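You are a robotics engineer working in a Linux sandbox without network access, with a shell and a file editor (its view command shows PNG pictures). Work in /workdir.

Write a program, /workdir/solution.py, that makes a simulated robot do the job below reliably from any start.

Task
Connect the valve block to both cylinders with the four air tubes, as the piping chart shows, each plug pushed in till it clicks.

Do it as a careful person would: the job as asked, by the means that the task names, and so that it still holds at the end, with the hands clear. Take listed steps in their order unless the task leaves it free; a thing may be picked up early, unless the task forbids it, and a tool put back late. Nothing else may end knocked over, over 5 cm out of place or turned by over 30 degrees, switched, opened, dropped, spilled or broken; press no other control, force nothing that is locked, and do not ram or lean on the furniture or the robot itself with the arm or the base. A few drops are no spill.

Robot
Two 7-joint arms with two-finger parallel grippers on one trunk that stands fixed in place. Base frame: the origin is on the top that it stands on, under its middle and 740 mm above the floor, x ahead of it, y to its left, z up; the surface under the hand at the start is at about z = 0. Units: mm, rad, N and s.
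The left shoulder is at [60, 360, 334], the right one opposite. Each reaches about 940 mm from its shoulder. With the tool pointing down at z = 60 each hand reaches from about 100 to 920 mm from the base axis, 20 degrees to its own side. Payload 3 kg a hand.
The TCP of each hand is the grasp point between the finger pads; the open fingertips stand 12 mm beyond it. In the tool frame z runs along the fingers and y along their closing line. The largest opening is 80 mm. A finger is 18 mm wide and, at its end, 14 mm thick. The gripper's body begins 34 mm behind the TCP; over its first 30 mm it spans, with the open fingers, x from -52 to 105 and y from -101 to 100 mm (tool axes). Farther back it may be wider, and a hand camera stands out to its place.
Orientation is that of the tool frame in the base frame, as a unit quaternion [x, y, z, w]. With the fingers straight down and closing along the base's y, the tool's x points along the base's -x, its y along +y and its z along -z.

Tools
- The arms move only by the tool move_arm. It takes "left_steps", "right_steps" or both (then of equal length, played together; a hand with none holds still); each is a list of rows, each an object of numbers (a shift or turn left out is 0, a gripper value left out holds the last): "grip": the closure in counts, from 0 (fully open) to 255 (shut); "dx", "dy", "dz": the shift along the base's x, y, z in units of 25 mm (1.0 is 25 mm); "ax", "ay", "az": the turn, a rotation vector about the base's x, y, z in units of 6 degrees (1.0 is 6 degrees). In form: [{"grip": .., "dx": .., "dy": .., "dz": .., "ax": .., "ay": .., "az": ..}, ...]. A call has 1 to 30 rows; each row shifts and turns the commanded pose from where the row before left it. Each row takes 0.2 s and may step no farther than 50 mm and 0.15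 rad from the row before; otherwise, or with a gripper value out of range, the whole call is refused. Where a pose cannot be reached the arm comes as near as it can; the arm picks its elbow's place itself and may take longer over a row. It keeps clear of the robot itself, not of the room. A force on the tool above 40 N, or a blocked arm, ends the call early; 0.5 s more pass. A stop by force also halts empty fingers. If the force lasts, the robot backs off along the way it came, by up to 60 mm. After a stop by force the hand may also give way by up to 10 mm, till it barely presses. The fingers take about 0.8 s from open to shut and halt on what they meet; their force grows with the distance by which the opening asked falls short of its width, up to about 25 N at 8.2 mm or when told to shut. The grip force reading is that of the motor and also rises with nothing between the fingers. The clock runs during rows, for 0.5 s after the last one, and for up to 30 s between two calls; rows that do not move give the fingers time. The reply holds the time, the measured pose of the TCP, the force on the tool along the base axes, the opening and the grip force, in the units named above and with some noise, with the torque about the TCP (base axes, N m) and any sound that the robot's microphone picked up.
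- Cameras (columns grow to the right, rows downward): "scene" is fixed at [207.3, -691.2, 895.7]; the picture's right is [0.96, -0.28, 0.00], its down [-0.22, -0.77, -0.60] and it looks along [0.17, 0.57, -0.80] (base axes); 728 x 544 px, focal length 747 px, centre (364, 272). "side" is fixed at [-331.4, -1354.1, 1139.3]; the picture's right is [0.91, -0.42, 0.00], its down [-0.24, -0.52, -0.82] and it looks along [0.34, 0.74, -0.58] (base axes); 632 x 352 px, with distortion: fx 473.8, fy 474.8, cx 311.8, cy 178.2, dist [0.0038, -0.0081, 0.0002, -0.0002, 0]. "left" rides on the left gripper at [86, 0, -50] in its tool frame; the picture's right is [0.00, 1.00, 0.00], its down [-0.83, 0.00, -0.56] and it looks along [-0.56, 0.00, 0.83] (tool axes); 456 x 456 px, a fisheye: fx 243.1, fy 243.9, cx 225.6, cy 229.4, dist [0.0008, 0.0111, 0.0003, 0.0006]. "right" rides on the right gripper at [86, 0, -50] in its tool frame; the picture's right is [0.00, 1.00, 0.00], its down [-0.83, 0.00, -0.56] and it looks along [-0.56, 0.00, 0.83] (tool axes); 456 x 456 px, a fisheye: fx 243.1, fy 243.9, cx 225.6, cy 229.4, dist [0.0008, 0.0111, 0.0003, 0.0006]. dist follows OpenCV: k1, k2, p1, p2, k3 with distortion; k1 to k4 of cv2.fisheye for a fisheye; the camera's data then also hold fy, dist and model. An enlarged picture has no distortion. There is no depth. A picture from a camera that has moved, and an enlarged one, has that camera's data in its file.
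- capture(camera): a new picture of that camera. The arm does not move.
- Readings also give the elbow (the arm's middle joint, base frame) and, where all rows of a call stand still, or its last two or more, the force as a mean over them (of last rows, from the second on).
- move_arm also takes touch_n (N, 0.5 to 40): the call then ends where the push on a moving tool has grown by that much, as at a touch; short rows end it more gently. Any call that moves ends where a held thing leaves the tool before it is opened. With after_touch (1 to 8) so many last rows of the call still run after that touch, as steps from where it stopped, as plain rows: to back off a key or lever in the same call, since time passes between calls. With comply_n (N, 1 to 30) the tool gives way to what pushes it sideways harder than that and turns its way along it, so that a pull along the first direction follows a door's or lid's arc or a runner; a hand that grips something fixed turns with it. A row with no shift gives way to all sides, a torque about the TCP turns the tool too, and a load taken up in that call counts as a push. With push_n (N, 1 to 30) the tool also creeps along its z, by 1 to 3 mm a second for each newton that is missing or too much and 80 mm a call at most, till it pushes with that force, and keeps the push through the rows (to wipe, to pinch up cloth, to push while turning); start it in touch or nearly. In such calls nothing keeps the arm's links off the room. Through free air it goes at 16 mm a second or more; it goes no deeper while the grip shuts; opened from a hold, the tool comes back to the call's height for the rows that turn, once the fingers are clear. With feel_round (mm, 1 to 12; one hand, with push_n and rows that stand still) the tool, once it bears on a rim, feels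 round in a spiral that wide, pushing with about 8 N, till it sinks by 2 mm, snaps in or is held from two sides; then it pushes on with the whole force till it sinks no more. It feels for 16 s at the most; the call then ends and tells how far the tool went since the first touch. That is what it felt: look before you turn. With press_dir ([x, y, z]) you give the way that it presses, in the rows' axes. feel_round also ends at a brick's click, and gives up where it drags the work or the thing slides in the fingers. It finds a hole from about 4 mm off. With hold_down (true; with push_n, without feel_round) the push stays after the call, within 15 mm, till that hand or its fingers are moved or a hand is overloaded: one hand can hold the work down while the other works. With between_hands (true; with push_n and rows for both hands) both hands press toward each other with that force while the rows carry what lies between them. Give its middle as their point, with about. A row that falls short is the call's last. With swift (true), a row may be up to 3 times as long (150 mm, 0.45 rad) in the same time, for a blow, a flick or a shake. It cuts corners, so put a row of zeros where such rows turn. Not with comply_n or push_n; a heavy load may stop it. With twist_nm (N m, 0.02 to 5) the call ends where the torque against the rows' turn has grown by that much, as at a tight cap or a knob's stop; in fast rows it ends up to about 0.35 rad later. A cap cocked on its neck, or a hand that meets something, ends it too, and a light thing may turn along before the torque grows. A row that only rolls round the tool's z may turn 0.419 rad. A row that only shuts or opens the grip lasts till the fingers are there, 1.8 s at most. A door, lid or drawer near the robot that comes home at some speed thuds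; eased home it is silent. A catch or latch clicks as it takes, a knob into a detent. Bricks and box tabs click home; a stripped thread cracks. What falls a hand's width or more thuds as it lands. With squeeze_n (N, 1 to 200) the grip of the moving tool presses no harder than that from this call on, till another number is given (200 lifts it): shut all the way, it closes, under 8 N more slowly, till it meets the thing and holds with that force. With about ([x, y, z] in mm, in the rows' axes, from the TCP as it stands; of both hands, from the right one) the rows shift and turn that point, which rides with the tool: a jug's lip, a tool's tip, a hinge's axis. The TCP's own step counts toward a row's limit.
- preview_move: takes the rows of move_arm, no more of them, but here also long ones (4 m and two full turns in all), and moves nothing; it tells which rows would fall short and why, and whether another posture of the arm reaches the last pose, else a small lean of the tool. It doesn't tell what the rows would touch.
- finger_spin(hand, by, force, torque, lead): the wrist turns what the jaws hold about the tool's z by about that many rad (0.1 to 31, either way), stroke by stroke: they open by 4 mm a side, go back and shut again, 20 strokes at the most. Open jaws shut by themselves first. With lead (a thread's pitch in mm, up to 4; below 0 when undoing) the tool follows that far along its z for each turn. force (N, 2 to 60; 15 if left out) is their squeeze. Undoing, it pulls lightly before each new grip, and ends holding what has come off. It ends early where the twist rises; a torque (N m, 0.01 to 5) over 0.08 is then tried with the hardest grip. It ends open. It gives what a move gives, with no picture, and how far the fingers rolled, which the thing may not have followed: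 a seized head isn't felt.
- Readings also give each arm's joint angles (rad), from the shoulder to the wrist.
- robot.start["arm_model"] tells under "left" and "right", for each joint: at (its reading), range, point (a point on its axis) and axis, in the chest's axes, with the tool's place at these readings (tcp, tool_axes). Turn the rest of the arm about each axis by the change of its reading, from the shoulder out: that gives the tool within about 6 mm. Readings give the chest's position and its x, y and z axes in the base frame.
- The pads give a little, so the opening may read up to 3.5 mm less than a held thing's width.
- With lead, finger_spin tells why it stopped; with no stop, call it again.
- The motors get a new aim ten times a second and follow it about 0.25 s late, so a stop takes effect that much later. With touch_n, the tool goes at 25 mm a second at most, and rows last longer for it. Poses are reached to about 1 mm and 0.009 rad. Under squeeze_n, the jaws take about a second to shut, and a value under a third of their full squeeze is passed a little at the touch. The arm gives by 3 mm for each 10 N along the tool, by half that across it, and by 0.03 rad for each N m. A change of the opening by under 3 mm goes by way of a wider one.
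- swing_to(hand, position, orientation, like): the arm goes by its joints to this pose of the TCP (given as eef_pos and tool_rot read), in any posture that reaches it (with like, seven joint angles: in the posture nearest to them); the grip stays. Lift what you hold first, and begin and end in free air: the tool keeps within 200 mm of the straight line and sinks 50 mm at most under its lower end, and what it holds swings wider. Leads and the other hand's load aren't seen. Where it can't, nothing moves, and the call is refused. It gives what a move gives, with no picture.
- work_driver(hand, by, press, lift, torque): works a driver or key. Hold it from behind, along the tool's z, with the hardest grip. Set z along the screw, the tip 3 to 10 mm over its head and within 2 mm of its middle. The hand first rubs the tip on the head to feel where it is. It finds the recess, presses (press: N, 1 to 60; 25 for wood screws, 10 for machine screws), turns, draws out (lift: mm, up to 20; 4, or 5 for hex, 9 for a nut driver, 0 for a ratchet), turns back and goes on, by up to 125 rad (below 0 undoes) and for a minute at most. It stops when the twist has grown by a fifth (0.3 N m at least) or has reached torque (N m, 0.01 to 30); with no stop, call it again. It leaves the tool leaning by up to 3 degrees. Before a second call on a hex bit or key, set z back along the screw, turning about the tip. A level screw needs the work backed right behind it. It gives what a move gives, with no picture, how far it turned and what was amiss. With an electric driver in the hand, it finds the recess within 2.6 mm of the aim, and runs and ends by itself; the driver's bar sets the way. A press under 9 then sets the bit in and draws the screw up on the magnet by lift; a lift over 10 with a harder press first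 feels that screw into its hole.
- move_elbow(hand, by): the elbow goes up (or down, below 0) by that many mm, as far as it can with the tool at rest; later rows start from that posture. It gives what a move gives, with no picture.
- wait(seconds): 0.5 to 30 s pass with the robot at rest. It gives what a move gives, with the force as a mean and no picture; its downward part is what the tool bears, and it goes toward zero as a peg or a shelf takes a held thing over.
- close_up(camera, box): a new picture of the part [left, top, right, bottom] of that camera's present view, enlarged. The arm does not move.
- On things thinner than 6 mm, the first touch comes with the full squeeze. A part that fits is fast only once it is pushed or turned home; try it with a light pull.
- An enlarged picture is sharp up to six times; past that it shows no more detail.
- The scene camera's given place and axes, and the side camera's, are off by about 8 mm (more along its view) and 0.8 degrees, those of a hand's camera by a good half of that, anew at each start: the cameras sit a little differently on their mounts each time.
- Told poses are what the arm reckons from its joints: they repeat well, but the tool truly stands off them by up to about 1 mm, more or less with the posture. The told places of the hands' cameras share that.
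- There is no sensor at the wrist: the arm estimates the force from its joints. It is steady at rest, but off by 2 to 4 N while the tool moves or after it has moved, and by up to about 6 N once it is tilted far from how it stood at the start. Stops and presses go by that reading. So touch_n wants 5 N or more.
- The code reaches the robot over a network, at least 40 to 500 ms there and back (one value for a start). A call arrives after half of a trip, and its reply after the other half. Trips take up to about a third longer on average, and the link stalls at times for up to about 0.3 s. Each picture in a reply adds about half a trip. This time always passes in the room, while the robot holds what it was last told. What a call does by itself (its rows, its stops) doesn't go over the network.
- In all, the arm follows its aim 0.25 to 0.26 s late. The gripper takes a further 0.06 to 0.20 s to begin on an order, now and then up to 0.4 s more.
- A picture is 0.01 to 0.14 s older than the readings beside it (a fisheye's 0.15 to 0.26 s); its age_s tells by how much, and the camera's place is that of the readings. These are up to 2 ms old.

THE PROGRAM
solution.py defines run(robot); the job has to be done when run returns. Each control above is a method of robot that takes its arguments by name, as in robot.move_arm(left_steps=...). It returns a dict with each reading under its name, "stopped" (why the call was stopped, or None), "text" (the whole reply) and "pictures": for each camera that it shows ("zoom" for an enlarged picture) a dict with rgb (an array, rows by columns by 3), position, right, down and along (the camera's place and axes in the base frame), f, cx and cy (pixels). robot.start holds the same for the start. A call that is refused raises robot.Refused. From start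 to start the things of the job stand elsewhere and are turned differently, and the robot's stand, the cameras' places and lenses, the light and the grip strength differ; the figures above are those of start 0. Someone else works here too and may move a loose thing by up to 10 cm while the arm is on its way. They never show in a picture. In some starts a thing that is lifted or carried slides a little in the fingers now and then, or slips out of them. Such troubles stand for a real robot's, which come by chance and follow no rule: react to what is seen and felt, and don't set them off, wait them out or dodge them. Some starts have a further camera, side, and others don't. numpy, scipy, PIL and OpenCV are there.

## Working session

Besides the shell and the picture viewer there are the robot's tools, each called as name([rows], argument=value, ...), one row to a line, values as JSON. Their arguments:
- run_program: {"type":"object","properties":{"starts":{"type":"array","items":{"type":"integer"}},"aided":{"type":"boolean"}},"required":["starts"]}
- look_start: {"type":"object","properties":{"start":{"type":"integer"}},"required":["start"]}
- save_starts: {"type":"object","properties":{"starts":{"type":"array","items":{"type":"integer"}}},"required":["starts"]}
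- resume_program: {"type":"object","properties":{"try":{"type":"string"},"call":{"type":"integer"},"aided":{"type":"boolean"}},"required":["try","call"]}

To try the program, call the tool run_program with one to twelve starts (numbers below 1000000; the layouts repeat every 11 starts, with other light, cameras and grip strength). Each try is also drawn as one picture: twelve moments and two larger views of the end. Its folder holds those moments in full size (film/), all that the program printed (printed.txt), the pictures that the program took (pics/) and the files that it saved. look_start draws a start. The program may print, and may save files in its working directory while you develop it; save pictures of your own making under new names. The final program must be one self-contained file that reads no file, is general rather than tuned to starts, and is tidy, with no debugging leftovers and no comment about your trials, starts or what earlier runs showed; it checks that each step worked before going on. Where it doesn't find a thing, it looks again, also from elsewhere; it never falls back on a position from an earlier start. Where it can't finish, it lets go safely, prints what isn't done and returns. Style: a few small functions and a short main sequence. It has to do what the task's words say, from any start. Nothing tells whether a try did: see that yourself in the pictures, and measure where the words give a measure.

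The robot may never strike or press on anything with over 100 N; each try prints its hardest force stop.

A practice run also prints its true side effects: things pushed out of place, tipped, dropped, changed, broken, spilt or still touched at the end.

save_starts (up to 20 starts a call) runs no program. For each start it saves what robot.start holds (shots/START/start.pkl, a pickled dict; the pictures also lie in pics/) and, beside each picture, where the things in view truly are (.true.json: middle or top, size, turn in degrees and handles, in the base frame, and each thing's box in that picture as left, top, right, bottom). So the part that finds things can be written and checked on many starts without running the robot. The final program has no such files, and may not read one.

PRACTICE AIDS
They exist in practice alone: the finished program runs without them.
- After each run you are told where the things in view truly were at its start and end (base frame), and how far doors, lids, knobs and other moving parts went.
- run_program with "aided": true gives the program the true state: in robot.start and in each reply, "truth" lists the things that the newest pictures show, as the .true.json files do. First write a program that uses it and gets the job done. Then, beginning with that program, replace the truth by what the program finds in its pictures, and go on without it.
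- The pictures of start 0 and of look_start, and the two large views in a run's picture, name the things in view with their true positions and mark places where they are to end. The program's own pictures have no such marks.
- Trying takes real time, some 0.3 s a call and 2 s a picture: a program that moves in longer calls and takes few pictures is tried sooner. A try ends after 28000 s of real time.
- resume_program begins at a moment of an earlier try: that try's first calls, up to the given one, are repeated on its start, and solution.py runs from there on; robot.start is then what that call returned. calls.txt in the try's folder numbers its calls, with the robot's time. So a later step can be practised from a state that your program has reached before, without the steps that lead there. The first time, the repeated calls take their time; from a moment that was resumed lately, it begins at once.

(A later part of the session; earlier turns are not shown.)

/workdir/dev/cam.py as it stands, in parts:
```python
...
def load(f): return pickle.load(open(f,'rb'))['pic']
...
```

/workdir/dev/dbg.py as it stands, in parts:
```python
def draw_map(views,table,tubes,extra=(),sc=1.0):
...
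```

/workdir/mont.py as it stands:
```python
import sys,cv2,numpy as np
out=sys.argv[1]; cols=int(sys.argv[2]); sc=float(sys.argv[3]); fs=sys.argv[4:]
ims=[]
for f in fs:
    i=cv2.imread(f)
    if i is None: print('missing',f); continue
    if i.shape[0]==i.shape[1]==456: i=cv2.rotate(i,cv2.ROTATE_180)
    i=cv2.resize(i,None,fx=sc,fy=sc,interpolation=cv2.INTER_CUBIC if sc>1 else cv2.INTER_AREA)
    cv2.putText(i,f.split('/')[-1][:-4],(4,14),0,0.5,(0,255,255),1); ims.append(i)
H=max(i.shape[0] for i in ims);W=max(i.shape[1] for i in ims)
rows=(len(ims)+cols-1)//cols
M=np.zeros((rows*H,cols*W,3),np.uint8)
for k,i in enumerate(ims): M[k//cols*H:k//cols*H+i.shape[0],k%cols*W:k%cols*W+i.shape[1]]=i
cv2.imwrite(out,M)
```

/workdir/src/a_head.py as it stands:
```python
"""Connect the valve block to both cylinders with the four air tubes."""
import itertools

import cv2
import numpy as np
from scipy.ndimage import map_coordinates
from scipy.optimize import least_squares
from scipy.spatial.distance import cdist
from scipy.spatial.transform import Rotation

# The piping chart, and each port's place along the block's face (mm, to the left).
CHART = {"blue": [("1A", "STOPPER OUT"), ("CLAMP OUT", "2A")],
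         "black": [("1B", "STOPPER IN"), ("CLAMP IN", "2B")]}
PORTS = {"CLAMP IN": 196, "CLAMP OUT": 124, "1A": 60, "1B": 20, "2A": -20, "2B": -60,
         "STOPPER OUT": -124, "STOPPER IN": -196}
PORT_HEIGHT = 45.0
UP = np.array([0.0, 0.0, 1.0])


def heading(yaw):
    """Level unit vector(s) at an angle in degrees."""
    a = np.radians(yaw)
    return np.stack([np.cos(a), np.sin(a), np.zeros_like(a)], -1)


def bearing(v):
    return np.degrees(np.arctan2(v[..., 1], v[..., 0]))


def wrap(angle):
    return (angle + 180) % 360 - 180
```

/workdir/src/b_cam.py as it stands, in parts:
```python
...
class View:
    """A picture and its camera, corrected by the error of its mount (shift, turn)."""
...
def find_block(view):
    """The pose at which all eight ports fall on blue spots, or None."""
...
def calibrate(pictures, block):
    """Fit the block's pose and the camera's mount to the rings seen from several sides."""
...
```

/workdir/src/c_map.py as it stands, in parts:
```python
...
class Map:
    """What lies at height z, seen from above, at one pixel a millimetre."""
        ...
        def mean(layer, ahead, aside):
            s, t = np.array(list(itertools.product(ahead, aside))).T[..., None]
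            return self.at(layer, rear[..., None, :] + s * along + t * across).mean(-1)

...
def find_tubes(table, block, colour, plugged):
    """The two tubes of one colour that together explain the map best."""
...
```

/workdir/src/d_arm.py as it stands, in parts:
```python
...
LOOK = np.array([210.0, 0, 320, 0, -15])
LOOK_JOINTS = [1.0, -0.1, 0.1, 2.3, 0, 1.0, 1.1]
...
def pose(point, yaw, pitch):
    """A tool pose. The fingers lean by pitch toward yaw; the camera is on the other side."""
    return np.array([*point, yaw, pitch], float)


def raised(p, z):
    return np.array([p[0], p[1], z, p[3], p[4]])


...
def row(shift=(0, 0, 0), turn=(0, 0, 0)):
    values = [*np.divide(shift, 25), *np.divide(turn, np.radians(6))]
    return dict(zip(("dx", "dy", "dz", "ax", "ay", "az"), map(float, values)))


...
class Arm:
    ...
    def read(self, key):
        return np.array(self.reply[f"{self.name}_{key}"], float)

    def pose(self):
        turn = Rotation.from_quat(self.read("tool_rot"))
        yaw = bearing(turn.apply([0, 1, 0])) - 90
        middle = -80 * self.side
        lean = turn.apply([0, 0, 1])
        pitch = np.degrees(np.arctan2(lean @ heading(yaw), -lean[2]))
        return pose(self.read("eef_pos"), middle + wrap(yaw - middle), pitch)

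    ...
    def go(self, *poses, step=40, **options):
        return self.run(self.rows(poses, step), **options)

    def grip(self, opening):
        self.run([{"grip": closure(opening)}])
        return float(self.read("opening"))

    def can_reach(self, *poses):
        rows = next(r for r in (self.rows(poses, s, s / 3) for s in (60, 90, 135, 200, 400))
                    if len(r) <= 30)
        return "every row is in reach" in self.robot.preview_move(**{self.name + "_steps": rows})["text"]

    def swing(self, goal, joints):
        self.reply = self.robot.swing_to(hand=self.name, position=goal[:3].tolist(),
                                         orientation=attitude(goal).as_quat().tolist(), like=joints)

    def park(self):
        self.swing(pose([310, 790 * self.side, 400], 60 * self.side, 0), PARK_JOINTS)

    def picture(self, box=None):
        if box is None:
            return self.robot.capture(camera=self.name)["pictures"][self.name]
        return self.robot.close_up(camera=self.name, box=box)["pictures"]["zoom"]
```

run_program(starts=[1,2,3,4,5,6,7], aided=true)

```text
start 1: the program ran to its end; ended at 337 s after 645 calls; force stops 0; side effects: none; picture: runs/013_start1/film.png
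truly, at the start (base frame, mm): blue air tube middle [75.0, 53.0, 4.0]; blue tube plug middle [134.0, 252.0, 7.0], turned -104.0 degrees; blue tube plug middle [9.0, -143.0, 7.0], turned -87.0 degrees; black air tube middle [248.0, -133.0, 8.0]; black tube plug middle [291.0, 69.0, 7.0], turned 78.0 degrees; black tube plug middle [196.0, -334.0, 7.0], turned -74.0 degrees; blue air tube middle [248.0, 56.0, 6.0]; blue tube plug middle [217.0, 261.0, 7.0], turned 168.0 degrees; blue tube plug middle [272.0, -149.0, 7.0], turned -79.0 degrees; black air tube middle [244.0, -8.0, 4.0]; black tube plug middle [269.0, 198.0, 7.0], turned -88.0 degrees; black tube plug middle [212.0, -213.0, 7.0], turned -84.0 degrees; leaflet middle [529.0, -445.0, 133.0], turned -90.0 degrees; piping chart middle [547.0, 3.0, 133.0], turned -91.0 degrees; fuse carton middle [500.0, 310.0, 23.0], turned -85.0 degrees; shim carton middle [595.0, 315.0, 23.0], turned -93.0 degrees
truly, at the end (base frame, mm): blue air tube middle [75.0, 53.0, 4.0]; blue tube plug middle [134.0, 252.0, 7.0], turned -104.0 degrees; blue tube plug middle [9.0, -143.0, 7.0], turned -87.0 degrees; black air tube middle [248.0, -133.0, 8.0]; black tube plug middle [291.0, 69.0, 7.0], turned 78.0 degrees; black tube plug middle [196.0, -334.0, 7.0], turned -74.0 degrees; blue air tube middle [248.0, 56.0, 6.0]; blue tube plug middle [217.0, 261.0, 7.0], turned 168.0 degrees; blue tube plug middle [272.0, -149.0, 7.0], turned -79.0 degrees; black air tube middle [244.0, -8.0, 4.0]; black tube plug middle [269.0, 198.0, 7.0], turned -88.0 degrees; black tube plug middle [212.0, -213.0, 7.0], turned -84.0 degrees; piping chart middle [547.0, 3.0, 133.0], turned -91.0 degrees; scrap tray middle [260.0, -585.0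, 13.0], turned -90.0 degrees
[ 1.061 -0.396  0.016  2.499  0.253  1.176  0.96 ]
/workdir/runs/013_start1

start 2: the program ran to its end; ended at 122 s after 645 calls; force stops 0; side effects: none; picture: runs/013_start2/film.png
truly, at the start (base frame, mm): blue air tube middle [145.0, -24.0, 7.0]; blue tube plug middle [195.0, 176.0, 7.0], turned -155.0 degrees; blue tube plug middle [58.0, -210.0, 7.0], turned 52.0 degrees; black air tube middle [125.0, 21.0, 4.0]; black tube plug middle [98.0, 226.0, 7.0], turned -96.0 degrees; black tube plug middle [153.0, -184.0, 7.0], turned -90.0 degrees; blue air tube middle [293.0, 8.0, 4.0]; blue tube plug middle [285.0, 215.0, 7.0], turned -85.0 degrees; blue tube plug middle [292.0, -199.0, 7.0], turned -68.0 degrees; black air tube middle [234.0, -82.0, 4.0]; black tube plug middle [273.0, 122.0, 7.0], turned -98.0 degrees; black tube plug middle [188.0, -283.0, 7.0], turned -81.0 degrees; piping chart middle [533.0, 9.0, 133.0], turned -89.0 degrees; leaflet middle [529.0, -445.0, 133.0], turned -90.0 degrees; fuse carton middle [500.0, 310.0, 23.0], turned -85.0 degrees; shim carton middle [595.0, 315.0, 23.0], turned -93.0 degrees
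truly, at the end (base frame, mm): blue air tube middle [145.0, -24.0, 7.0]; blue tube plug middle [195.0, 176.0, 7.0], turned -155.0 degrees; blue tube plug middle [58.0, -210.0, 7.0], turned 52.0 degrees; black air tube middle [125.0, 21.0, 4.0]; black tube plug middle [98.0, 226.0, 7.0], turned -96.0 degrees; black tube plug middle [153.0, -184.0, 7.0], turned -90.0 degrees; blue air tube middle [293.0, 8.0, 4.0]; blue tube plug middle [285.0, 215.0, 7.0], turned -85.0 degrees; blue tube plug middle [292.0, -199.0, 7.0], turned -68.0 degrees; black air tube middle [234.0, -82.0, 4.0]; black tube plug middle [273.0, 122.0, 7.0], turned -98.0 degrees; black tube plug middle [188.0, -283.0, 7.0], turned -81.0 degrees; piping chart middle [533.0, 9.0, 133.0], turned -89.0 degrees; scrap tray middle [260.0, -585.0, 13.0], turned -90.0 degrees
[ 1.061 -0.398  0.014  2.503  0.257  1.173  0.958]
/workdir/runs/013_start2

start 3: the program ran to its end; ended at 65 s after 645 calls; force stops 0; side effects: none; picture: runs/013_start3/film.png
truly, at the start (base frame, mm): blue air tube middle [64.0, -32.0, 4.0]; blue tube plug middle [86.0, 174.0, 7.0], turned -94.0 degrees; blue tube plug middle [34.0, -237.0, 7.0], turned -76.0 degrees; black air tube middle [215.0, -41.0, 4.0]; black tube plug middle [207.0, 166.0, 7.0], turned -67.0 degrees; black tube plug middle [214.0, -248.0, 7.0], turned -79.0 degrees; blue air tube middle [214.0, -251.0, 8.0]; blue tube plug middle [98.0, -84.0, 7.0], turned 134.0 degrees; blue tube plug middle [282.0, -444.0, 7.0], turned 28.0 degrees; black air tube middle [288.0, -102.0, 6.0]; black tube plug middle [260.0, 104.0, 7.0], turned -174.0 degrees; black tube plug middle [304.0, -308.0, 7.0], turned 3.0 degrees; piping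 chart middle [545.0, -95.0, 133.0], turned -88.0 degrees; filter bowl middle [200.0, -550.0, 111.0], turned -90.0 degrees; baffle nut middle [200.0, -550.0, 106.0], turned -90.0 degrees; leaflet middle [529.0, -545.0, 133.0], turned -90.0 degrees
truly, at the end (base frame, mm): blue air tube middle [64.0, -32.0, 4.0]; blue tube plug middle [86.0, 174.0, 7.0], turned -94.0 degrees; blue tube plug middle [34.0, -237.0, 7.0], turned -76.0 degrees; black air tube middle [215.0, -41.0, 4.0]; black tube plug middle [207.0, 166.0, 7.0], turned -67.0 degrees; black tube plug middle [214.0, -248.0, 7.0], turned -79.0 degrees; blue air tube middle [214.0, -251.0, 8.0]; blue tube plug middle [98.0, -84.0, 7.0], turned 134.0 degrees; blue tube plug middle [282.0, -444.0, 7.0], turned 28.0 degrees; black air tube middle [288.0, -102.0, 6.0]; black tube plug middle [260.0, 104.0, 7.0], turned -174.0 degrees; black tube plug middle [304.0, -308.0, 7.0], turned 3.0 degrees; filter bowl middle [200.0, -550.0, 111.0], turned -90.0 degrees; baffle nut middle [200.0, -550.0, 106.0], turned -90.0 degrees; bowl guard middle [200.0, -550.0, 97.0], turned -90.0 degrees; scrap tray middle [260.0, -685.0, 13.0], turned -90.0 degrees
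[ 1.063 -0.394  0.012  2.498  0.251  1.18   0.96 ]
/workdir/runs/013_start3

start 4: the program ran to its end; ended at 92 s after 645 calls; force stops 0; side effects: none; picture: runs/013_start4/film.png
truly, at the start (base frame, mm): blue air tube middle [235.0, -139.0, 4.0]; blue tube plug middle [280.0, 63.0, 7.0], turned -61.0 degrees; blue tube plug middle [171.0, -336.0, 7.0], turned -94.0 degrees; black air tube middle [99.0, -67.0, 4.0]; black tube plug middle [53.0, 135.0, 7.0], turned -75.0 degrees; black tube plug middle [138.0, -270.0, 7.0], turned -57.0 degrees; blue air tube middle [174.0, -19.0, 4.0]; blue tube plug middle [153.0, 187.0, 7.0], turned -86.0 degrees; blue tube plug middle [184.0, -225.0, 7.0], turned -81.0 degrees; black air tube middle [221.0, -73.0, 9.0]; black tube plug middle [228.0, 134.0, 7.0], turned 172.0 degrees; black tube plug middle [247.0, -277.0, 7.0], turned 14.0 degrees; leaflet middle [529.0, -445.0, 133.0], turned -90.0 degrees; piping chart middle [526.0, 14.0, 133.0], turned -90.0 degrees; fuse carton middle [500.0, 310.0, 23.0], turned -85.0 degrees; shim carton middle [595.0, 315.0, 23.0], turned -93.0 degrees
truly, at the end (base frame, mm): blue air tube middle [235.0, -139.0, 4.0]; blue tube plug middle [280.0, 63.0, 7.0], turned -61.0 degrees; blue tube plug middle [171.0, -336.0, 7.0], turned -94.0 degrees; black air tube middle [99.0, -67.0, 4.0]; black tube plug middle [53.0, 135.0, 7.0], turned -75.0 degrees; black tube plug middle [138.0, -270.0, 7.0], turned -57.0 degrees; blue air tube middle [174.0, -19.0, 4.0]; blue tube plug middle [153.0, 187.0, 7.0], turned -86.0 degrees; blue tube plug middle [184.0, -225.0, 7.0], turned -81.0 degrees; black air tube middle [221.0, -73.0, 9.0]; black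 tube plug middle [228.0, 134.0, 7.0], turned 172.0 degrees; black tube plug middle [247.0, -277.0, 7.0], turned 14.0 degrees; piping chart middle [526.0, 14.0, 133.0], turned -90.0 degrees; scrap tray middle [260.0, -585.0, 13.0], turned -90.0 degrees
[ 1.065 -0.398  0.012  2.503  0.253  1.173  0.962]
/workdir/runs/013_start4

start 5: the program ran to its end; ended at 176 s after 645 calls; force stops 0; side effects: none; picture: runs/013_start5/film.png
truly, at the start (base frame, mm): blue air tube middle [41.0, -34.0, 4.0]; blue tube plug middle [69.0, 171.0, 7.0], turned -95.0 degrees; blue tube plug middle [4.0, -238.0, 7.0], turned -78.0 degrees; black air tube middle [140.0, -64.0, 4.0]; black tube plug middle [131.0, 143.0, 7.0], turned -85.0 degrees; black tube plug middle [141.0, -271.0, 7.0], turned -68.0 degrees; blue air tube middle [278.0, -137.0, 6.0]; blue tube plug middle [283.0, 70.0, 7.0], turned 174.0 degrees; blue tube plug middle [273.0, -345.0, 7.0], turned -1.0 degrees; black air tube middle [238.0, -71.0, 4.0]; black tube plug middle [245.0, 136.0, 7.0], turned -89.0 degrees; black tube plug middle [223.0, -277.0, 7.0], turned -72.0 degrees; leaflet middle [529.0, -445.0, 133.0], turned -90.0 degrees; piping chart middle [522.0, 6.0, 133.0], turned -93.0 degrees; filter bowl middle [200.0, -450.0, 111.0], turned -90.0 degrees; baffle nut middle [200.0, -450.0, 106.0], turned -90.0 degrees
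truly, at the end (base frame, mm): blue air tube middle [41.0, -34.0, 4.0]; blue tube plug middle [69.0, 171.0, 7.0], turned -95.0 degrees; blue tube plug middle [4.0, -238.0, 7.0], turned -78.0 degrees; black air tube middle [140.0, -64.0, 4.0]; black tube plug middle [131.0, 143.0, 7.0], turned -85.0 degrees; black tube plug middle [141.0, -271.0, 7.0], turned -68.0 degrees; blue air tube middle [278.0, -137.0, 6.0]; blue tube plug middle [283.0, 70.0, 7.0], turned 174.0 degrees; blue tube plug middle [273.0, -345.0, 7.0], turned -1.0 degrees; black air tube middle [238.0, -71.0, 4.0]; black tube plug middle [245.0, 136.0, 7.0], turned -89.0 degrees; black tube plug middle [223.0, -277.0, 7.0], turned -72.0 degrees; piping chart middle [522.0, 6.0, 133.0], turned -93.0 degrees; scrap tray middle [260.0, -585.0, 13.0], turned -90.0 degrees
[ 1.056 -0.396  0.019  2.499  0.257  1.18   0.96 ]
/workdir/runs/013_start5

start 6: the program ran to its end; ended at 193 s after 645 calls; force stops 0; side effects: none; picture: runs/013_start6/film.png
truly, at the start (base frame, mm): blue air tube middle [182.0, -218.0, 4.0]; blue tube plug middle [156.0, -13.0, 7.0], turned -80.0 degrees; blue tube plug middle [200.0, -424.0, 7.0], turned -63.0 degrees; black air tube middle [120.0, -51.0, 4.0]; black tube plug middle [84.0, 152.0, 7.0], turned -77.0 degrees; black tube plug middle [148.0, -257.0, 7.0], turned -60.0 degrees; blue air tube middle [174.0, -29.0, 4.0]; blue tube plug middle [127.0, 173.0, 7.0], turned -74.0 degrees; blue tube plug middle [213.0, -232.0, 7.0], turned -57.0 degrees; black air tube middle [259.0, -172.0, 4.0]; black tube plug middle [274.0, 34.0, 7.0], turned -92.0 degrees; black tube plug middle [236.0, -378.0, 7.0], turned -74.0 degrees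; piping chart middle [544.0, -100.0, 133.0], turned -90.0 degrees; filter bowl middle [200.0, -550.0, 111.0], turned -90.0 degrees; baffle nut middle [200.0, -550.0, 106.0], turned -90.0 degrees; leaflet middle [529.0, -545.0, 133.0], turned -90.0 degrees
truly, at the end (base frame, mm): blue air tube middle [182.0, -218.0, 4.0]; blue tube plug middle [156.0, -13.0, 7.0], turned -80.0 degrees; black air tube middle [120.0, -51.0, 4.0]; black tube plug middle [84.0, 152.0, 7.0], turned -77.0 degrees; black tube plug middle [148.0, -257.0, 7.0], turned -60.0 degrees; blue air tube middle [174.0, -29.0, 4.0]; blue tube plug middle [127.0, 173.0, 7.0], turned -74.0 degrees; blue tube plug middle [213.0, -232.0, 7.0], turned -57.0 degrees; black air tube middle [259.0, -172.0, 4.0]; black tube plug middle [274.0, 34.0, 7.0], turned -92.0 degrees; black tube plug middle [236.0, -378.0, 7.0], turned -74.0 degrees; filter bowl middle [200.0, -550.0, 111.0], turned -90.0 degrees; baffle nut middle [200.0, -550.0, 106.0], turned -90.0 degrees; bowl guard middle [200.0, -550.0, 97.0], turned -90.0 degrees; scrap tray middle [260.0, -685.0, 13.0], turned -90.0 degrees; clogged filter element middle [200.0, -550.0, 80.0], turned -90.0 degrees
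[ 1.047 -0.398  0.028  2.503  0.258  1.175  0.951]
/workdir/runs/013_start6

start 7: the program ran to its end; ended at 38 s after 325 calls; force stops 0; side effects: none; picture: runs/013_start7/film.png
truly, at the start (base frame, mm): blue air tube middle [83.0, 38.0, 4.0]; blue tube plug middle [133.0, 239.0, 7.0], turned -102.0 degrees; blue tube plug middle [24.0, -161.0, 7.0], turned -84.0 degrees; black air tube middle [207.0, 64.0, 4.0]; black tube plug middle [205.0, 271.0, 7.0], turned -108.0 degrees; black tube plug middle [232.0, -141.0, 7.0], turned -49.0 degrees; blue air tube middle [153.0, -47.0, 4.0]; blue tube plug middle [151.0, 160.0, 7.0], turned -78.0 degrees; blue tube plug middle [150.0, -254.0, 7.0], turned -71.0 degrees; black air tube middle [306.0, 65.0, 4.0]; black tube plug middle [318.0, 272.0, 7.0], turned -98.0 degrees; black tube plug middle [290.0, -141.0, 7.0], turned -90.0 degrees; piping chart middle [535.0, 15.0, 133.0], turned -88.0 degrees; leaflet middle [529.0, -445.0, 133.0], turned -90.0 degrees; fuse carton middle [500.0, 310.0, 23.0], turned -85.0 degrees; shim carton middle [595.0, 315.0, 23.0], turned -93.0 degrees
truly, at the end (base frame, mm): blue air tube middle [83.0, 38.0, 4.0]; blue tube plug middle [133.0, 239.0, 7.0], turned -102.0 degrees; blue tube plug middle [24.0, -161.0, 7.0], turned -84.0 degrees; black air tube middle [207.0, 64.0, 4.0]; black tube plug middle [205.0, 271.0, 7.0], turned -108.0 degrees; black tube plug middle [232.0, -141.0, 7.0], turned -49.0 degrees; blue air tube middle [153.0, -47.0, 4.0]; blue tube plug middle [151.0, 160.0, 7.0], turned -78.0 degrees; blue tube plug middle [150.0, -254.0, 7.0], turned -71.0 degrees; black air tube middle [306.0, 65.0, 4.0]; black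 tube plug middle [318.0, 272.0, 7.0], turned -98.0 degrees; black tube plug middle [290.0, -141.0, 7.0], turned -90.0 degrees; piping chart middle [535.0, 15.0, 133.0], turned -88.0 degrees; scrap tray middle [260.0, -585.0, 13.0], turned -90.0 degrees
[ 1.063 -0.396  0.014  2.501  0.255  1.175  0.958]
/workdir/runs/013_start7
```

```bash
cd /workdir; cat > dev/t_reach.py <<'E'
import pickle,glob,collections,re
import numpy as np
R={}
for f in glob.glob('runs/013_start*/reach.pkl'): R.update(pickle.load(open(f,'rb')))
pickle.dump(R,open('dev/reach.pkl','wb'))
def code(t):
    if 'every row is in reach' in t: return '.'
    if "robot's body" in t: return 'B'
    if 'other arm' in t: return 'O'
    if 'joint' in t: return 'J'
    return '?'
print(collections.Counter(code(t) for n,t in R.values()))
for c in 'BOJ?':
    ex=[(k,v) for k,v in R.items() if code(v[1])==c]
    if ex: print(ex[len(ex)//2])
yaws=list(range(-270,91,30))
for pit in (0,20):
  for grp in (yaws[:7],yaws[7:]):
    print('pit',pit,' '.join(('yaw %d'%y).ljust(20) for y in grp))
    for x in range(300,19,-40):
        print('%5d'%x,' '.join(''.join(code(R[yaw,pit,x,y][1]) for y in range(360,-401,-40)) for yaw in grp))
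E
python dev/t_reach.py
```

```text
Counter({'.': 1351, 'B': 1025, 'J': 925, 'O': 856, '?': 3})
((-210, 0, 20, 80), (20, "left hand would fall short: row 17, 18, 19, 20 (row 17: the arm would meet the robot's body; short by 42.0 mm and 0.0 rad; no clear posture reaches the last pose from here)"))
((-210, 0, 220, -280), (19, 'left hand would fall short: row 16, 17, 18, 19 (row 16: the arm would meet the other arm; short by 40.0 mm and 0.0 rad; no clear posture reaches the last pose from here; it does with the tool turned by [-0.227, 0.14, 0.0] rad about the base axes)'))
((90, 20, 180, 240), (12, 'left hand would fall short: row 9, 10, 11, 12 (row 9: joint 2, 4 at its end (1 is at the shoulder); short by 30.0 mm and 0.0 rad; another posture of the arm reaches the last pose)'))
((-210, 20, 300, -360), (20, 'left hand would fall short: row 17, 18, 19, 20 (row 17: the arm is stretched; short by 9.0 mm and 0.0 rad; no clear posture reaches the last pose from here; it does with the tool turned by [-0.262, -0.454, 0.0] rad about the base axes)'))
pit 0 yaw -270             yaw -240             yaw -210             yaw -180             yaw -150             yaw -120             yaw -90             
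  300 BBBBBB............OO BBBBBB............OO JJJJJJ............OO JJJ..B............OO JJJ...............OO JJJ...............OO JJJ...............OO
  260 BBBBBBB..........OOO BBBBBB...........OOO JJJJJJ...........OOO JJJJJ............OOO JJJJ.............OOO JJJJ.............OOO JJJJJ............OOO
  220 BBBBBBJ.........OOOO BBBBBBJ........BOOOO JJJJJJJ.........OOOO JJJJJJJ.........OOOO JJJJJ...........OOOO JJJJJ...........OOOO JJJJJJ..........OOOO
  180 BBBBBBB........OOOOO BBBBBBB.......BOOOOO JJJJJJ........BOOOOO JJJJJJ.........OOOOO JJJJJJ.........OOOOO JJJJJJ.........OOOOO JJJJJJ.........OOOOO
  140 BBBBBBBJ......BOOOOO BBBBBBBJ......BOOOOO JJJJJJJJ......BOOOOO JJJJJJJJ......BOOOOO JJJJJJJB.......OOOOO JJJJJJJB.......OOOOO JJJJJJJB.......OOOOO
  100 BBBBBBBJBBB..BOOOOOO BBBBBBBJBB....BOOOOO JJJJJJJJ......OOOOOO JJJJJJJJ.....BOOOOOO JJJJJJJB......BOOOOO JJJJJJJB.BBB...OOOOO JJJJJJJJBBB....OOOOO
   60 BBBBBBBBBBBB.BOOOOOO BBBBBBBBBBBB..BOOOOO JJJJJJJBBBBB..BOOOOO JJJJJJJBBBBB.BOOOOOO JJJJJJJBBBBBB.BOOOOO JJJJJJJBBBBB...OOOOO JJJJJJJBBBBB...OOOOO
   20 BBBBBBBBBBBBBBOOOOOO BBBBBBBBBBBBBBOOOOOO JJJJJJJBBBBBB.BOOOOO JJJJJJJBBBBBB.OOOOOO JJJJJJJBBBBBB.OOOOOO JJJJJJJBBBBBBBBOOOOO JJJJJJJBBBBBBB.OOOOO
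pit 0 yaw -60              yaw -30              yaw 0                yaw 30               yaw 60               yaw 90              
  300 JJJ..B............OO JJJ...............OO JJJ..B............OO JJJ..............OOO JJJ..B.........OOOOO JJJ.........BBBBBBBB
  260 JJJJJ............OOO JJJJJ............OOO JJJJJ............OOO JJJJJ............OOO JJJJJ..........OOOOO JJJJ........BBBBBBBB
  220 JJJJJJ.........BOOOO JJJJJJ..........OOOO JJJJJJ..........OOOO JJJJJJ.........BOOOO JJJJJJ.........OOOOO JJJJJJ...BB.BBBBBBBB
  180 JJJJBJ.........OOOOO JJJJJJ........BOOOOO JJJJJJ.........OOOOO JJJJJJ........BOOOOO JJJJJJ........BOOOOO JJJJJJ....BBBBBBBBBB
  140 JBJJBJJB......BOOOOO JJJJJJJB......BOOOOO JJJJJJJB.B....BOOOOO JJJJJJJB......BOOOOO JJJJJJJBBBBB..OOOBOO JJJJJJJBBBBBBBBBBBBB
  100 BJJBJJJJBB.....OOOOO JJJJJJJJ..BB..OOOOOO JJJJJJJBBBB..BOOOOOO JJJJJJJJB.BBB.BOOOOO JJJJJJJBBBBBBBBOOOOO JJJJJJJJBBBBBBBBBBBB
   60 JJJJJJJBBBBBB.BOOOOO JJJJJJJBBBBB..BOOOOO JJJJJJJJBBBBBBOOOOOO JJJJJJJBBBBBBBBOOOOO JJJJJJJBBBBBBBBOOOOO JJJJJJJBBBBBBBBBBBBB
   20 JJJJJJJBBBBBBB.OOOOO JJJJJJJBBBBBBBBOOOOO JJJJJJJBBBBBBBOOOOOO JJJJJJJBBBBBBBBOOOOO JJJJJJJBBBBBBBBBOOOO JJJJJJJJBBBBBBBBBBBB
pit 20 yaw -270             yaw -240             yaw -210             yaw -180             yaw -150             yaw -120             yaw -90             
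  300 BB..............OOOO .................OOO ..................?? ...................? .................... JJJJJJ.............. JJJJJJJ.............
  260 BBB............OOOOO BBB.............OOOO BB...............OOO J.................OO BB................OO JJJJJJ.............O JJJJJJJ...........BO
  220 BBBB..........OOOOOO BBBB...........OOOOO BBBB............OOOO JJJ..............OOO JJJJ..............OO JJJJJJ............OO JJJJJJJ.........BOOO
  180 BBBBB........OOOOOOO BBBBB.........OOOOOO BBBB..........BBOOOO JJJJJ...........OOOO JJJJJJ...........OOO JJJJJJJ..........OOO JJJJJJJJ........BOOO
  140 BBBBBB..BB..OOOOOOOO BBBBB........OOOOOOO BBBBJ.........OOOOOO JJJJJJ........BOOOOO JJJJJJJ.........OOOO JJJJJJJJ........OOOO JJJJJJJJ.BB.....BOOO
  100 BBBBBB.BBBB.OOOOOOOO BBBBB..BB....OOOOOOO BBBBJ........BOOOOOO JJJJJJ........BOOOOO JJJJJJJ........OOOOO JJJJJJJJ..BB...BOOOO JJJJJJJJBBBB...BBOOO
   60 BBBBBBBBBBB..OOOOOOO BBBBB.BBBBB..OOOOOOO BJJJJJBBBB...BOOOOOO JJJJJJJ.BBB..BOOOOOO JJJJJJJJBBBBB.BBOOOO JJJJJJJJBBBBB..BBOOO JJJJJJJJBBBJB..BBBOO
   20 BBBBBBBBBBBB.OOOOOOO BBBBB.BBBBB..OOOOOOO JJJJJJBBBBB..BOOOOOO JJJJJJJBBBBBBBOOOOOO JJJJJJJJBBBBB.BOOOOO JJJJJJJJBBBBBBBBBBOO JJJJJJJJBBBBBB.BBBBO
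pit 20 yaw -60              yaw -30              yaw 0                yaw 30               yaw 60               yaw 90              
  300 JJJJJJBB...........O BBBBBBJB.........OOO BBBBBBB.........OOOO JJJJJ..........OOOOO JJJ..........OOOOOOO JB......BBBBBBBBBBBB
  260 JJJJJJBB.........OOO BBBBBBJB........OOOO BBBBBBB........OOOOO JJJJJ.........OOOOOO JJJJ.........OOOOOOO JJJ.....BBBBBBBBBBBB
  220 JJJJJJBB.......BOOOO BBBBBBJ........BOOOO BBBBBBB........OOOOO JJJJJJ........OOOOOO JJJJJ.......BOOOOOOO JJJJ...BBBBBBBBBBBBB
  180 JJJJJJBB.......BOOOO BBBBBBJ.......BOOOOO BBBBBBB.......BOOOOO JJJJJJB..BBB.OOOOOOO JJJJJ...BBBBBOOOOOOO JJJJ..BBBBBBBBBBBBBB
  140 JJJJJJBBJB.....BOOOO BBBBBBJJ..JB..BOOOOO BBBBBBBBBBBBB.BOOOOO JJJJJJ.BBBBBBBOOOOOO JJJJJ..BBBBBBOOOOOOO JJJJJ.BBBBBBBBBBBBBB
  100 JJJJJJBBBB.BB..BOOOO BBBBBBJJBBBBB.BOOOOO BBBBBBB.BBBBBBOOOOOO JJJJJJBBBBBBBBOOOOOO JJJJJ.BBBBBBBOOOOOOO JJJJJBBBBBBBBBBBBBBB
   60 JJJJJJBBBBBBBB.BBOOO BBBBBBJJBBBBBBBOOOOO BBBBBBBBBBBBBBOOOOOO JJJJJJ.BBBBBBBOOOOOO JJJJJBBBBBBBBOOOOOOO JJJJJBBBBBBBBBBBBBBB
   20 JJJJJJBBBBBBBBBBBBOO BBBBBBJJBBBBBBBOOOOO BBBBBBBBBBBBBBBOOOOO JJJJJJBBBBBBBBBOOOOO JJJJJ.BBBBBBBOOOOOOO JJJJJBBBBBBBBBBBBBBB
```

```bash
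cd /workdir; cat > dev/e11.py <<'E'
import pickle
np.set_printoptions(precision=1,suppress=True,linewidth=160)
def tr(a,tag,col):
    T=a.robot.capture(camera='scene')
    cv2.imwrite(tag+'.png',T['pictures']['scene']['rgb'][...,::-1])
    print(tag,a.pose(),'op',a.read('opening'),'F',a.read('ft_force'),a.reply['stopped'],[[int(v) for v in t['centre']] for t in T['truth'] if t['name']==col+' tube plug'])
def look(a):
    a.go(raised(a.pose(),200)); a.go(LOOK); a.run([row()])
    views=[View(a.picture(b),a.mount) for b in ([25,75,225,275],[127,75,327,275],[226,75,426,275])]
    table=Map(views,6,(-60,-500),(350,380))
    tubes=sum((find_tubes(table,a.block,c,[]) for c in CHART),[])
    look.n+=1
    cv2.imwrite('map%d.png'%look.n,draw_map(views,table,tubes))
    return tubes
look.n=0
def down(a,g,op):
    a.go(pose([210,0,220],0,0),raised(g,150)); a.grip(op); a.go(raised(g,30))
    s=a.go(raised(g,4),step=3,touch_n=6); print('touch',a.pose(),s)
    a.run([row([0,0,1])])
def run(robot):
    L,R=Arm(robot,'left'),Arm(robot,'right')
    for a in (R,L):
        p=a.pose(); a.go(pose([p[0]-60,p[1],420],0,0))
    R.park(); L.swing(LOOK,LOOK_JOINTS); L.run([row()])
    ps=[L.picture()]; b=find_block(View(ps[0]))
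    for p in ([230,-70,190,0,0],[250,20,130,-35,0],[250,-70,110,0,20],[250,-120,130,35,0]):
        L.go(np.array(p,float)); L.run([row()]); ps.append(L.picture())
    L.block,L.mount=calibrate(ps,b)
    tubes=look(L)
    t=[t for t in tubes if t.colour=='blue' and 130<t.points[:,0].mean()<180][0]
    P=t.points if t.points[0,1]>t.points[-1,1] else t.points[::-1]
    i=len(P)//2; g=pose(P[i],bearing(P[i+3]-P[i-3]),0)
    down(L,g,16); L.grip(0); tr(L,'a0','blue'); cv2.imwrite('h0.png',L.picture([158,260,298,400])['rgb'][...,::-1])
    for z in (60,120,180):
        L.go(raised(g,z),step=20); tr(L,'a%d'%z,'blue')
    g2=g+[-15,30,0,0,0]
    L.go(raised(g2,180),raised(g2,16),step=20); tr(L,'a1','blue'); L.grip(20); tr(L,'a2','blue')
    tubes=look(L)
    g=pose([304,-100,0],-180,-38)
    print(L.can_reach(pose([210,0,220],0,0),raised(g,150),raised(g,15),raised(g,15)-[100,0,0,0,0]))
    down(L,g,60); tr(L,'s0','black')
    L.go(L.pose()-[55,0,0,0,0],step=10,touch_n=15); tr(L,'s1','black')
    tubes=look(L)
    t=[t for t in tubes if t.colour=='blue' and 110<t.points[:,0].mean()<180][0]
    P=t.points if t.points[0,1]>t.points[-1,1] else t.points[::-1]
    i=len(P)-14; g=pose(P[i],bearing(P[i+3]-P[i-3]),20)
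    down(L,g,16); L.grip(0); tr(L,'b0','blue'); cv2.imwrite('h1.png',L.picture([158,260,298,400])['rgb'][...,::-1])
    L.go(raised(g,60),step=20); tr(L,'b1','blue')
    g2=g+[20,100,0,20,0]
    L.go(raised(g2,60),raised(g2,18),step=20); tr(L,'b2','blue'); L.grip(20); tr(L,'b3','blue')
    look(L)
E
cat src/a_head.py src/b_cam.py src/c_map.py src/d_arm.py dev/dbg.py dev/e11.py > solution.py
```

```text
(no output)
```

run_program(starts=[7], aided=true)

```text
start 7: the program ran to its end; ended at 107 s after 83 calls; force stops 0; side effects: none; picture: runs/014_start7/film.png
truly, at the start (base frame, mm): blue air tube middle [83.0, 38.0, 4.0]; blue tube plug middle [133.0, 239.0, 7.0], turned -102.0 degrees; blue tube plug middle [24.0, -161.0, 7.0], turned -84.0 degrees; black air tube middle [207.0, 64.0, 4.0]; black tube plug middle [205.0, 271.0, 7.0], turned -108.0 degrees; black tube plug middle [232.0, -141.0, 7.0], turned -49.0 degrees; blue air tube middle [153.0, -47.0, 4.0]; blue tube plug middle [151.0, 160.0, 7.0], turned -78.0 degrees; blue tube plug middle [150.0, -254.0, 7.0], turned -71.0 degrees; black air tube middle [306.0, 65.0, 4.0]; black tube plug middle [318.0, 272.0, 7.0], turned -98.0 degrees; black tube plug middle [290.0, -141.0, 7.0], turned -90.0 degrees; piping chart middle [535.0, 15.0, 133.0], turned -88.0 degrees; leaflet middle [529.0, -445.0, 133.0], turned -90.0 degrees; fuse carton middle [500.0, 310.0, 23.0], turned -85.0 degrees; shim carton middle [595.0, 315.0, 23.0], turned -93.0 degrees
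truly, at the end (base frame, mm): blue air tube middle [83.0, 38.0, 4.0]; blue tube plug middle [133.0, 239.0, 7.0], turned -87.0 degrees; blue tube plug middle [24.0, -161.0, 7.0], turned -86.0 degrees; black air tube middle [207.0, 64.0, 4.0]; black tube plug middle [205.0, 271.0, 7.0], turned -104.0 degrees; black tube plug middle [218.0, -143.0, 7.0], turned -15.0 degrees; blue air tube middle [136.0, 79.0, 5.0]; blue tube plug middle [152.0, 283.0, 7.0], turned 80.0 degrees; blue tube plug middle [170.0, -123.0, 7.0], turned 106.0 degrees; black air tube middle [276.0, 64.0, 4.0]; black tube plug middle [318.0, 267.0, 7.0], turned -91.0 degrees; black tube plug middle [235.0, -138.0, 7.0], turned -83.0 degrees; piping chart middle [535.0, 15.0, 133.0], turned -88.0 degrees; scrap tray middle [260.0, -585.0, 13.0], turned -90.0 degrees
touch [156.9 -48.6  12.2 -93.3   0. ] stopped in row 8 (left hand): the force on the tool changed by as much as was asked; the commanded pose now lies on the row's line, as far along as the tool got
a0 [157.2 -48.6  13.5 -93.3   0. ] op 4.8 F [-1.   1.5  0.8] None [[133, 239, 7], [24, -161, 7], [152, 160, 7], [150, -253, 7]]
a60 [156.7 -49.4  59.6 -92.8   0. ] op 4.8 F [-0.8  1.5 -0.8] None [[133, 239, 7], [24, -161, 7], [147, 154, 9], [151, -249, 10]]
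a120 [156.3 -48.2 120.4 -93.2   0.2] op 4.8 F [-0.4  0.9  0. ] None [[133, 239, 7], [24, -161, 7], [141, 135, 13], [153, -222, 17]]
a180 [157.7 -49.3 180.3 -93.2  -0.2] op 4.8 F [-1.5  0.6  0.1] None [[133, 239, 7], [24, -161, 7], [147, 87, 21], [156, -172, 28]]
a1 [141.4 -19.3  15.5 -93.2  -0.1] op 4.8 F [-0.7  1.5  1.5] None [[133, 239, 7], [24, -161, 7], [139, 187, 7], [117, -223, 7]]
a2 [141.4 -19.2  15.6 -93.2  -0.1] op 19.9 F [-0.9  1.6  1.4] None [[133, 239, 7], [24, -161, 7], [141, 189, 7], [116, -224, 7]]
True
touch [ 304.6  -99.3   15.3 -179.8  -38.1] stopped in row 7 (left hand): the force on the tool changed by as much as was asked; the commanded pose now lies on the row's line, as far along as the tool got
s0 [ 304.6  -99.2   16.5 -179.8  -38.1] op 59.8 F [0.6 1.1 1. ] None [[205, 271, 7], [232, -141, 7], [318, 272, 7], [290, -141, 7]]
s1 [ 249.   -99.6   16.8 -179.9  -38.1] op 59.8 F [-0.5  1.4  2.4] None [[205, 271, 7], [218, -143, 7], [318, 267, 7], [235, -138, 7]]
touch [ 128.7 -150.6   14.8  -94.8   19.9] stopped in row 8 (left hand): the force on the tool changed by as much as was asked; the commanded pose now lies on the row's line, as far along as the tool got
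b0 [ 128.7 -150.4   15.9  -94.7   20. ] op 5.0 F [-0.6  1.4  0.2] None [[133, 239, 7], [24, -161, 7], [142, 189, 7], [126, -225, 7]]
b1 [ 128.3 -149.9   59.5  -95.2   20. ] op 5.0 F [-0.7  1.4  0.4] None [[133, 239, 7], [24, -161, 7], [142, 187, 7], [124, -224, 44]]
b2 [148.5 -51.5  18.7 -74.9  19.9] op 5.0 F [-0.4 -0.4 -0.4] None [[133, 239, 7], [24, -161, 7], [152, 283, 7], [170, -122, 7]]
b3 [148.5 -51.4  18.7 -74.9  19.9] op 20.2 F [-0.4 -0.5 -0.3] None [[133, 239, 7], [24, -161, 7], [152, 283, 7], [170, -123, 7]]
```

```bash
cd /workdir; r=runs/014_start7; python mont.py v/m.png 2 0.85 $r/map2.png $r/map4.png $r/a180.png $r/s0.png $r/h0.png $r/h1.png; python - <<'E'
import cv2
r='runs/014_start7/'
a=[cv2.imread(r+f) for f in ('map3.png','map4.png')]
b=[cv2.imread(r+f) for f in ('a180.png','s0.png')]
c=[cv2.rotate(cv2.imread(r+f),cv2.ROTATE_180) for f in ('h0.png','h1.png')]
import numpy as np
top=np.hstack(a); bot=np.hstack([cv2.resize(x,(int(x.shape[1]*370/x.shape[0]),370)) for x in b+c])
W=max(top.shape[1],bot.shape[1]); pad=lambda x:np.pad(x,((0,0),(0,W-x.shape[1]),(0,0)))
cv2.imwrite('v/m.png',np.vstack([pad(top),pad(bot)]))
E
```

```text
(no output)
```

View /workdir/v/m.png

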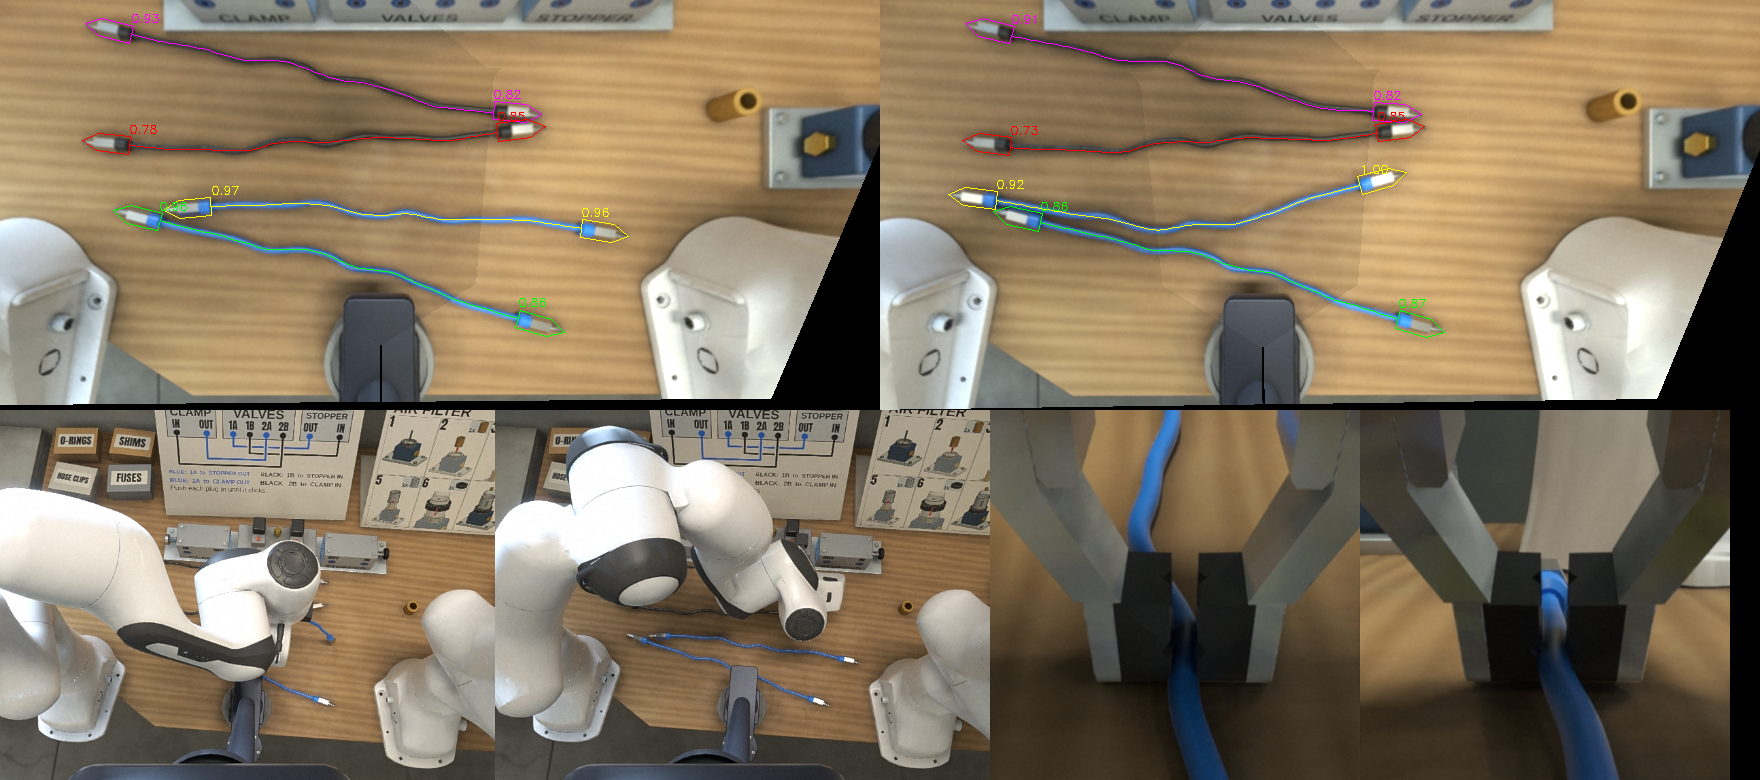

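```bash
cd /workdir; cat > dev/t_fit.py <<'E'
import pickle,numpy as np
from scipy.optimize import differential_evolution
from scipy.spatial.transform import Rotation
R=pickle.load(open('dev/reach.pkl','rb'))
K=np.array(list(R),float); ok=np.array(['every row is in reach' in t for n,t in R.values()])
sel=(K[:,3]<=240)&(K[:,0]<=60)&(K[:,0]>=-240)&(K[:,2]<=260)
K=K[sel];ok=ok[sel]
T=(Rotation.from_euler('yz',np.c_[-K[:,1],K[:,0]],degrees=True)*Rotation.from_quat([0,1,0,0])).as_matrix()
P=np.c_[K[:,2:4],np.full(len(K),14)]
def pts(a): return P[:,None]+np.einsum('nij,kj->nki',T,np.array(a,float))
def margins(x):
    hand=pts([[0,y,-70] for y in (-80,-40,0,40,80)]+[[x[8],0,-70]])
    wrist=pts([[0,0,-x[7]]])[:,0]
    a=np.linalg.norm(hand[...,:2]-[x[0],0],axis=-1).min(1)-x[1]
    b=np.linalg.norm(hand[...,:2]-[60,-360],axis=-1).min(1)-x[2]
    c=np.linalg.norm(wrist[:,:2]-[60,-360],axis=-1)-x[3]
    d=np.linalg.norm(wrist[:,:2]-[60,360],axis=-1)-x[4]
    e=np.linalg.norm(wrist[:,:2]-[x[5],0],axis=-1)-x[6]
    return np.stack([a,b,c,d,e])
def loss(x):
    m=margins(x).min(0)
    return np.log1p(np.exp(-np.where(ok,m,-m)/8)).clip(0,4).sum()
r=differential_evolution(loss,[(-30,60),(30,150),(80,220),(100,300),(150,350),(-80,80),(30,200),(80,400),(40,110)],seed=1,maxiter=150,tol=1e-4)
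print(np.round(r.x),r.fun)
m=margins(r.x).min(0)
for lo,hi in [(-999,-30),(-30,-15),(-15,0),(0,15),(15,30),(30,60),(60,999)]:
    k=(m>=lo)&(m<hi); print(lo,hi,k.sum(),ok[k].mean().round(2))
print(K[(m>20)&~ok][:40].astype(int).tolist())
print(K[(m<-25)&ok][:40].astype(int).tolist())
E
python dev/t_fit.py
```

```text
[-11.  86. 136. 205. 269. -80. 175. 197.  58.] 459.73251566919345
-999 -30 1300 0.01
-30 -15 213 0.05
-15 0 234 0.38
0 15 160 0.76
15 30 147 0.81
30 60 216 0.96
60 999 348 0.99
[[-90, 0, 140, 80], [-150, 0, 140, 80], [-150, 20, 260, -400], [-150, 20, 260, -360], [-120, 0, 140, 80], [30, 0, 140, 80], [30, 20, 180, -80], [30, 20, 180, -40], [30, 20, 180, 0], [60, 0, 140, 40], [60, 0, 140, 80], [60, 0, 260, -240], [60, 20, 180, -80], [60, 20, 180, -40], [60, 20, 180, 0], [60, 20, 180, 40], [-210, 0, 140, 80], [-210, 20, 220, -400], [-210, 20, 260, -400], [-210, 20, 260, -360], [-210, 20, 260, -320], [-180, 0, 140, 80], [-180, 20, 220, -400], [-180, 20, 220, -360], [-180, 20, 220, -320], [-180, 20, 260, -400], [-180, 20, 260, -360], [-30, 0, 140, 80], [0, 0, 140, 80], [-240, 20, 260, -400]]
[[-90, 0, 20, -200], [-90, 0, 60, -200], [-90, 0, 100, -200], [-90, 0, 140, -200], [-60, 0, 20, -200], [-60, 0, 100, -200], [-60, 20, 100, -40], [-150, 0, 140, -200], [-120, 0, 60, -200], [-120, 0, 100, -200], [-120, 0, 140, -200], [30, 20, 60, 120], [60, 20, 20, 160], [0, 20, 100, 80]]
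```

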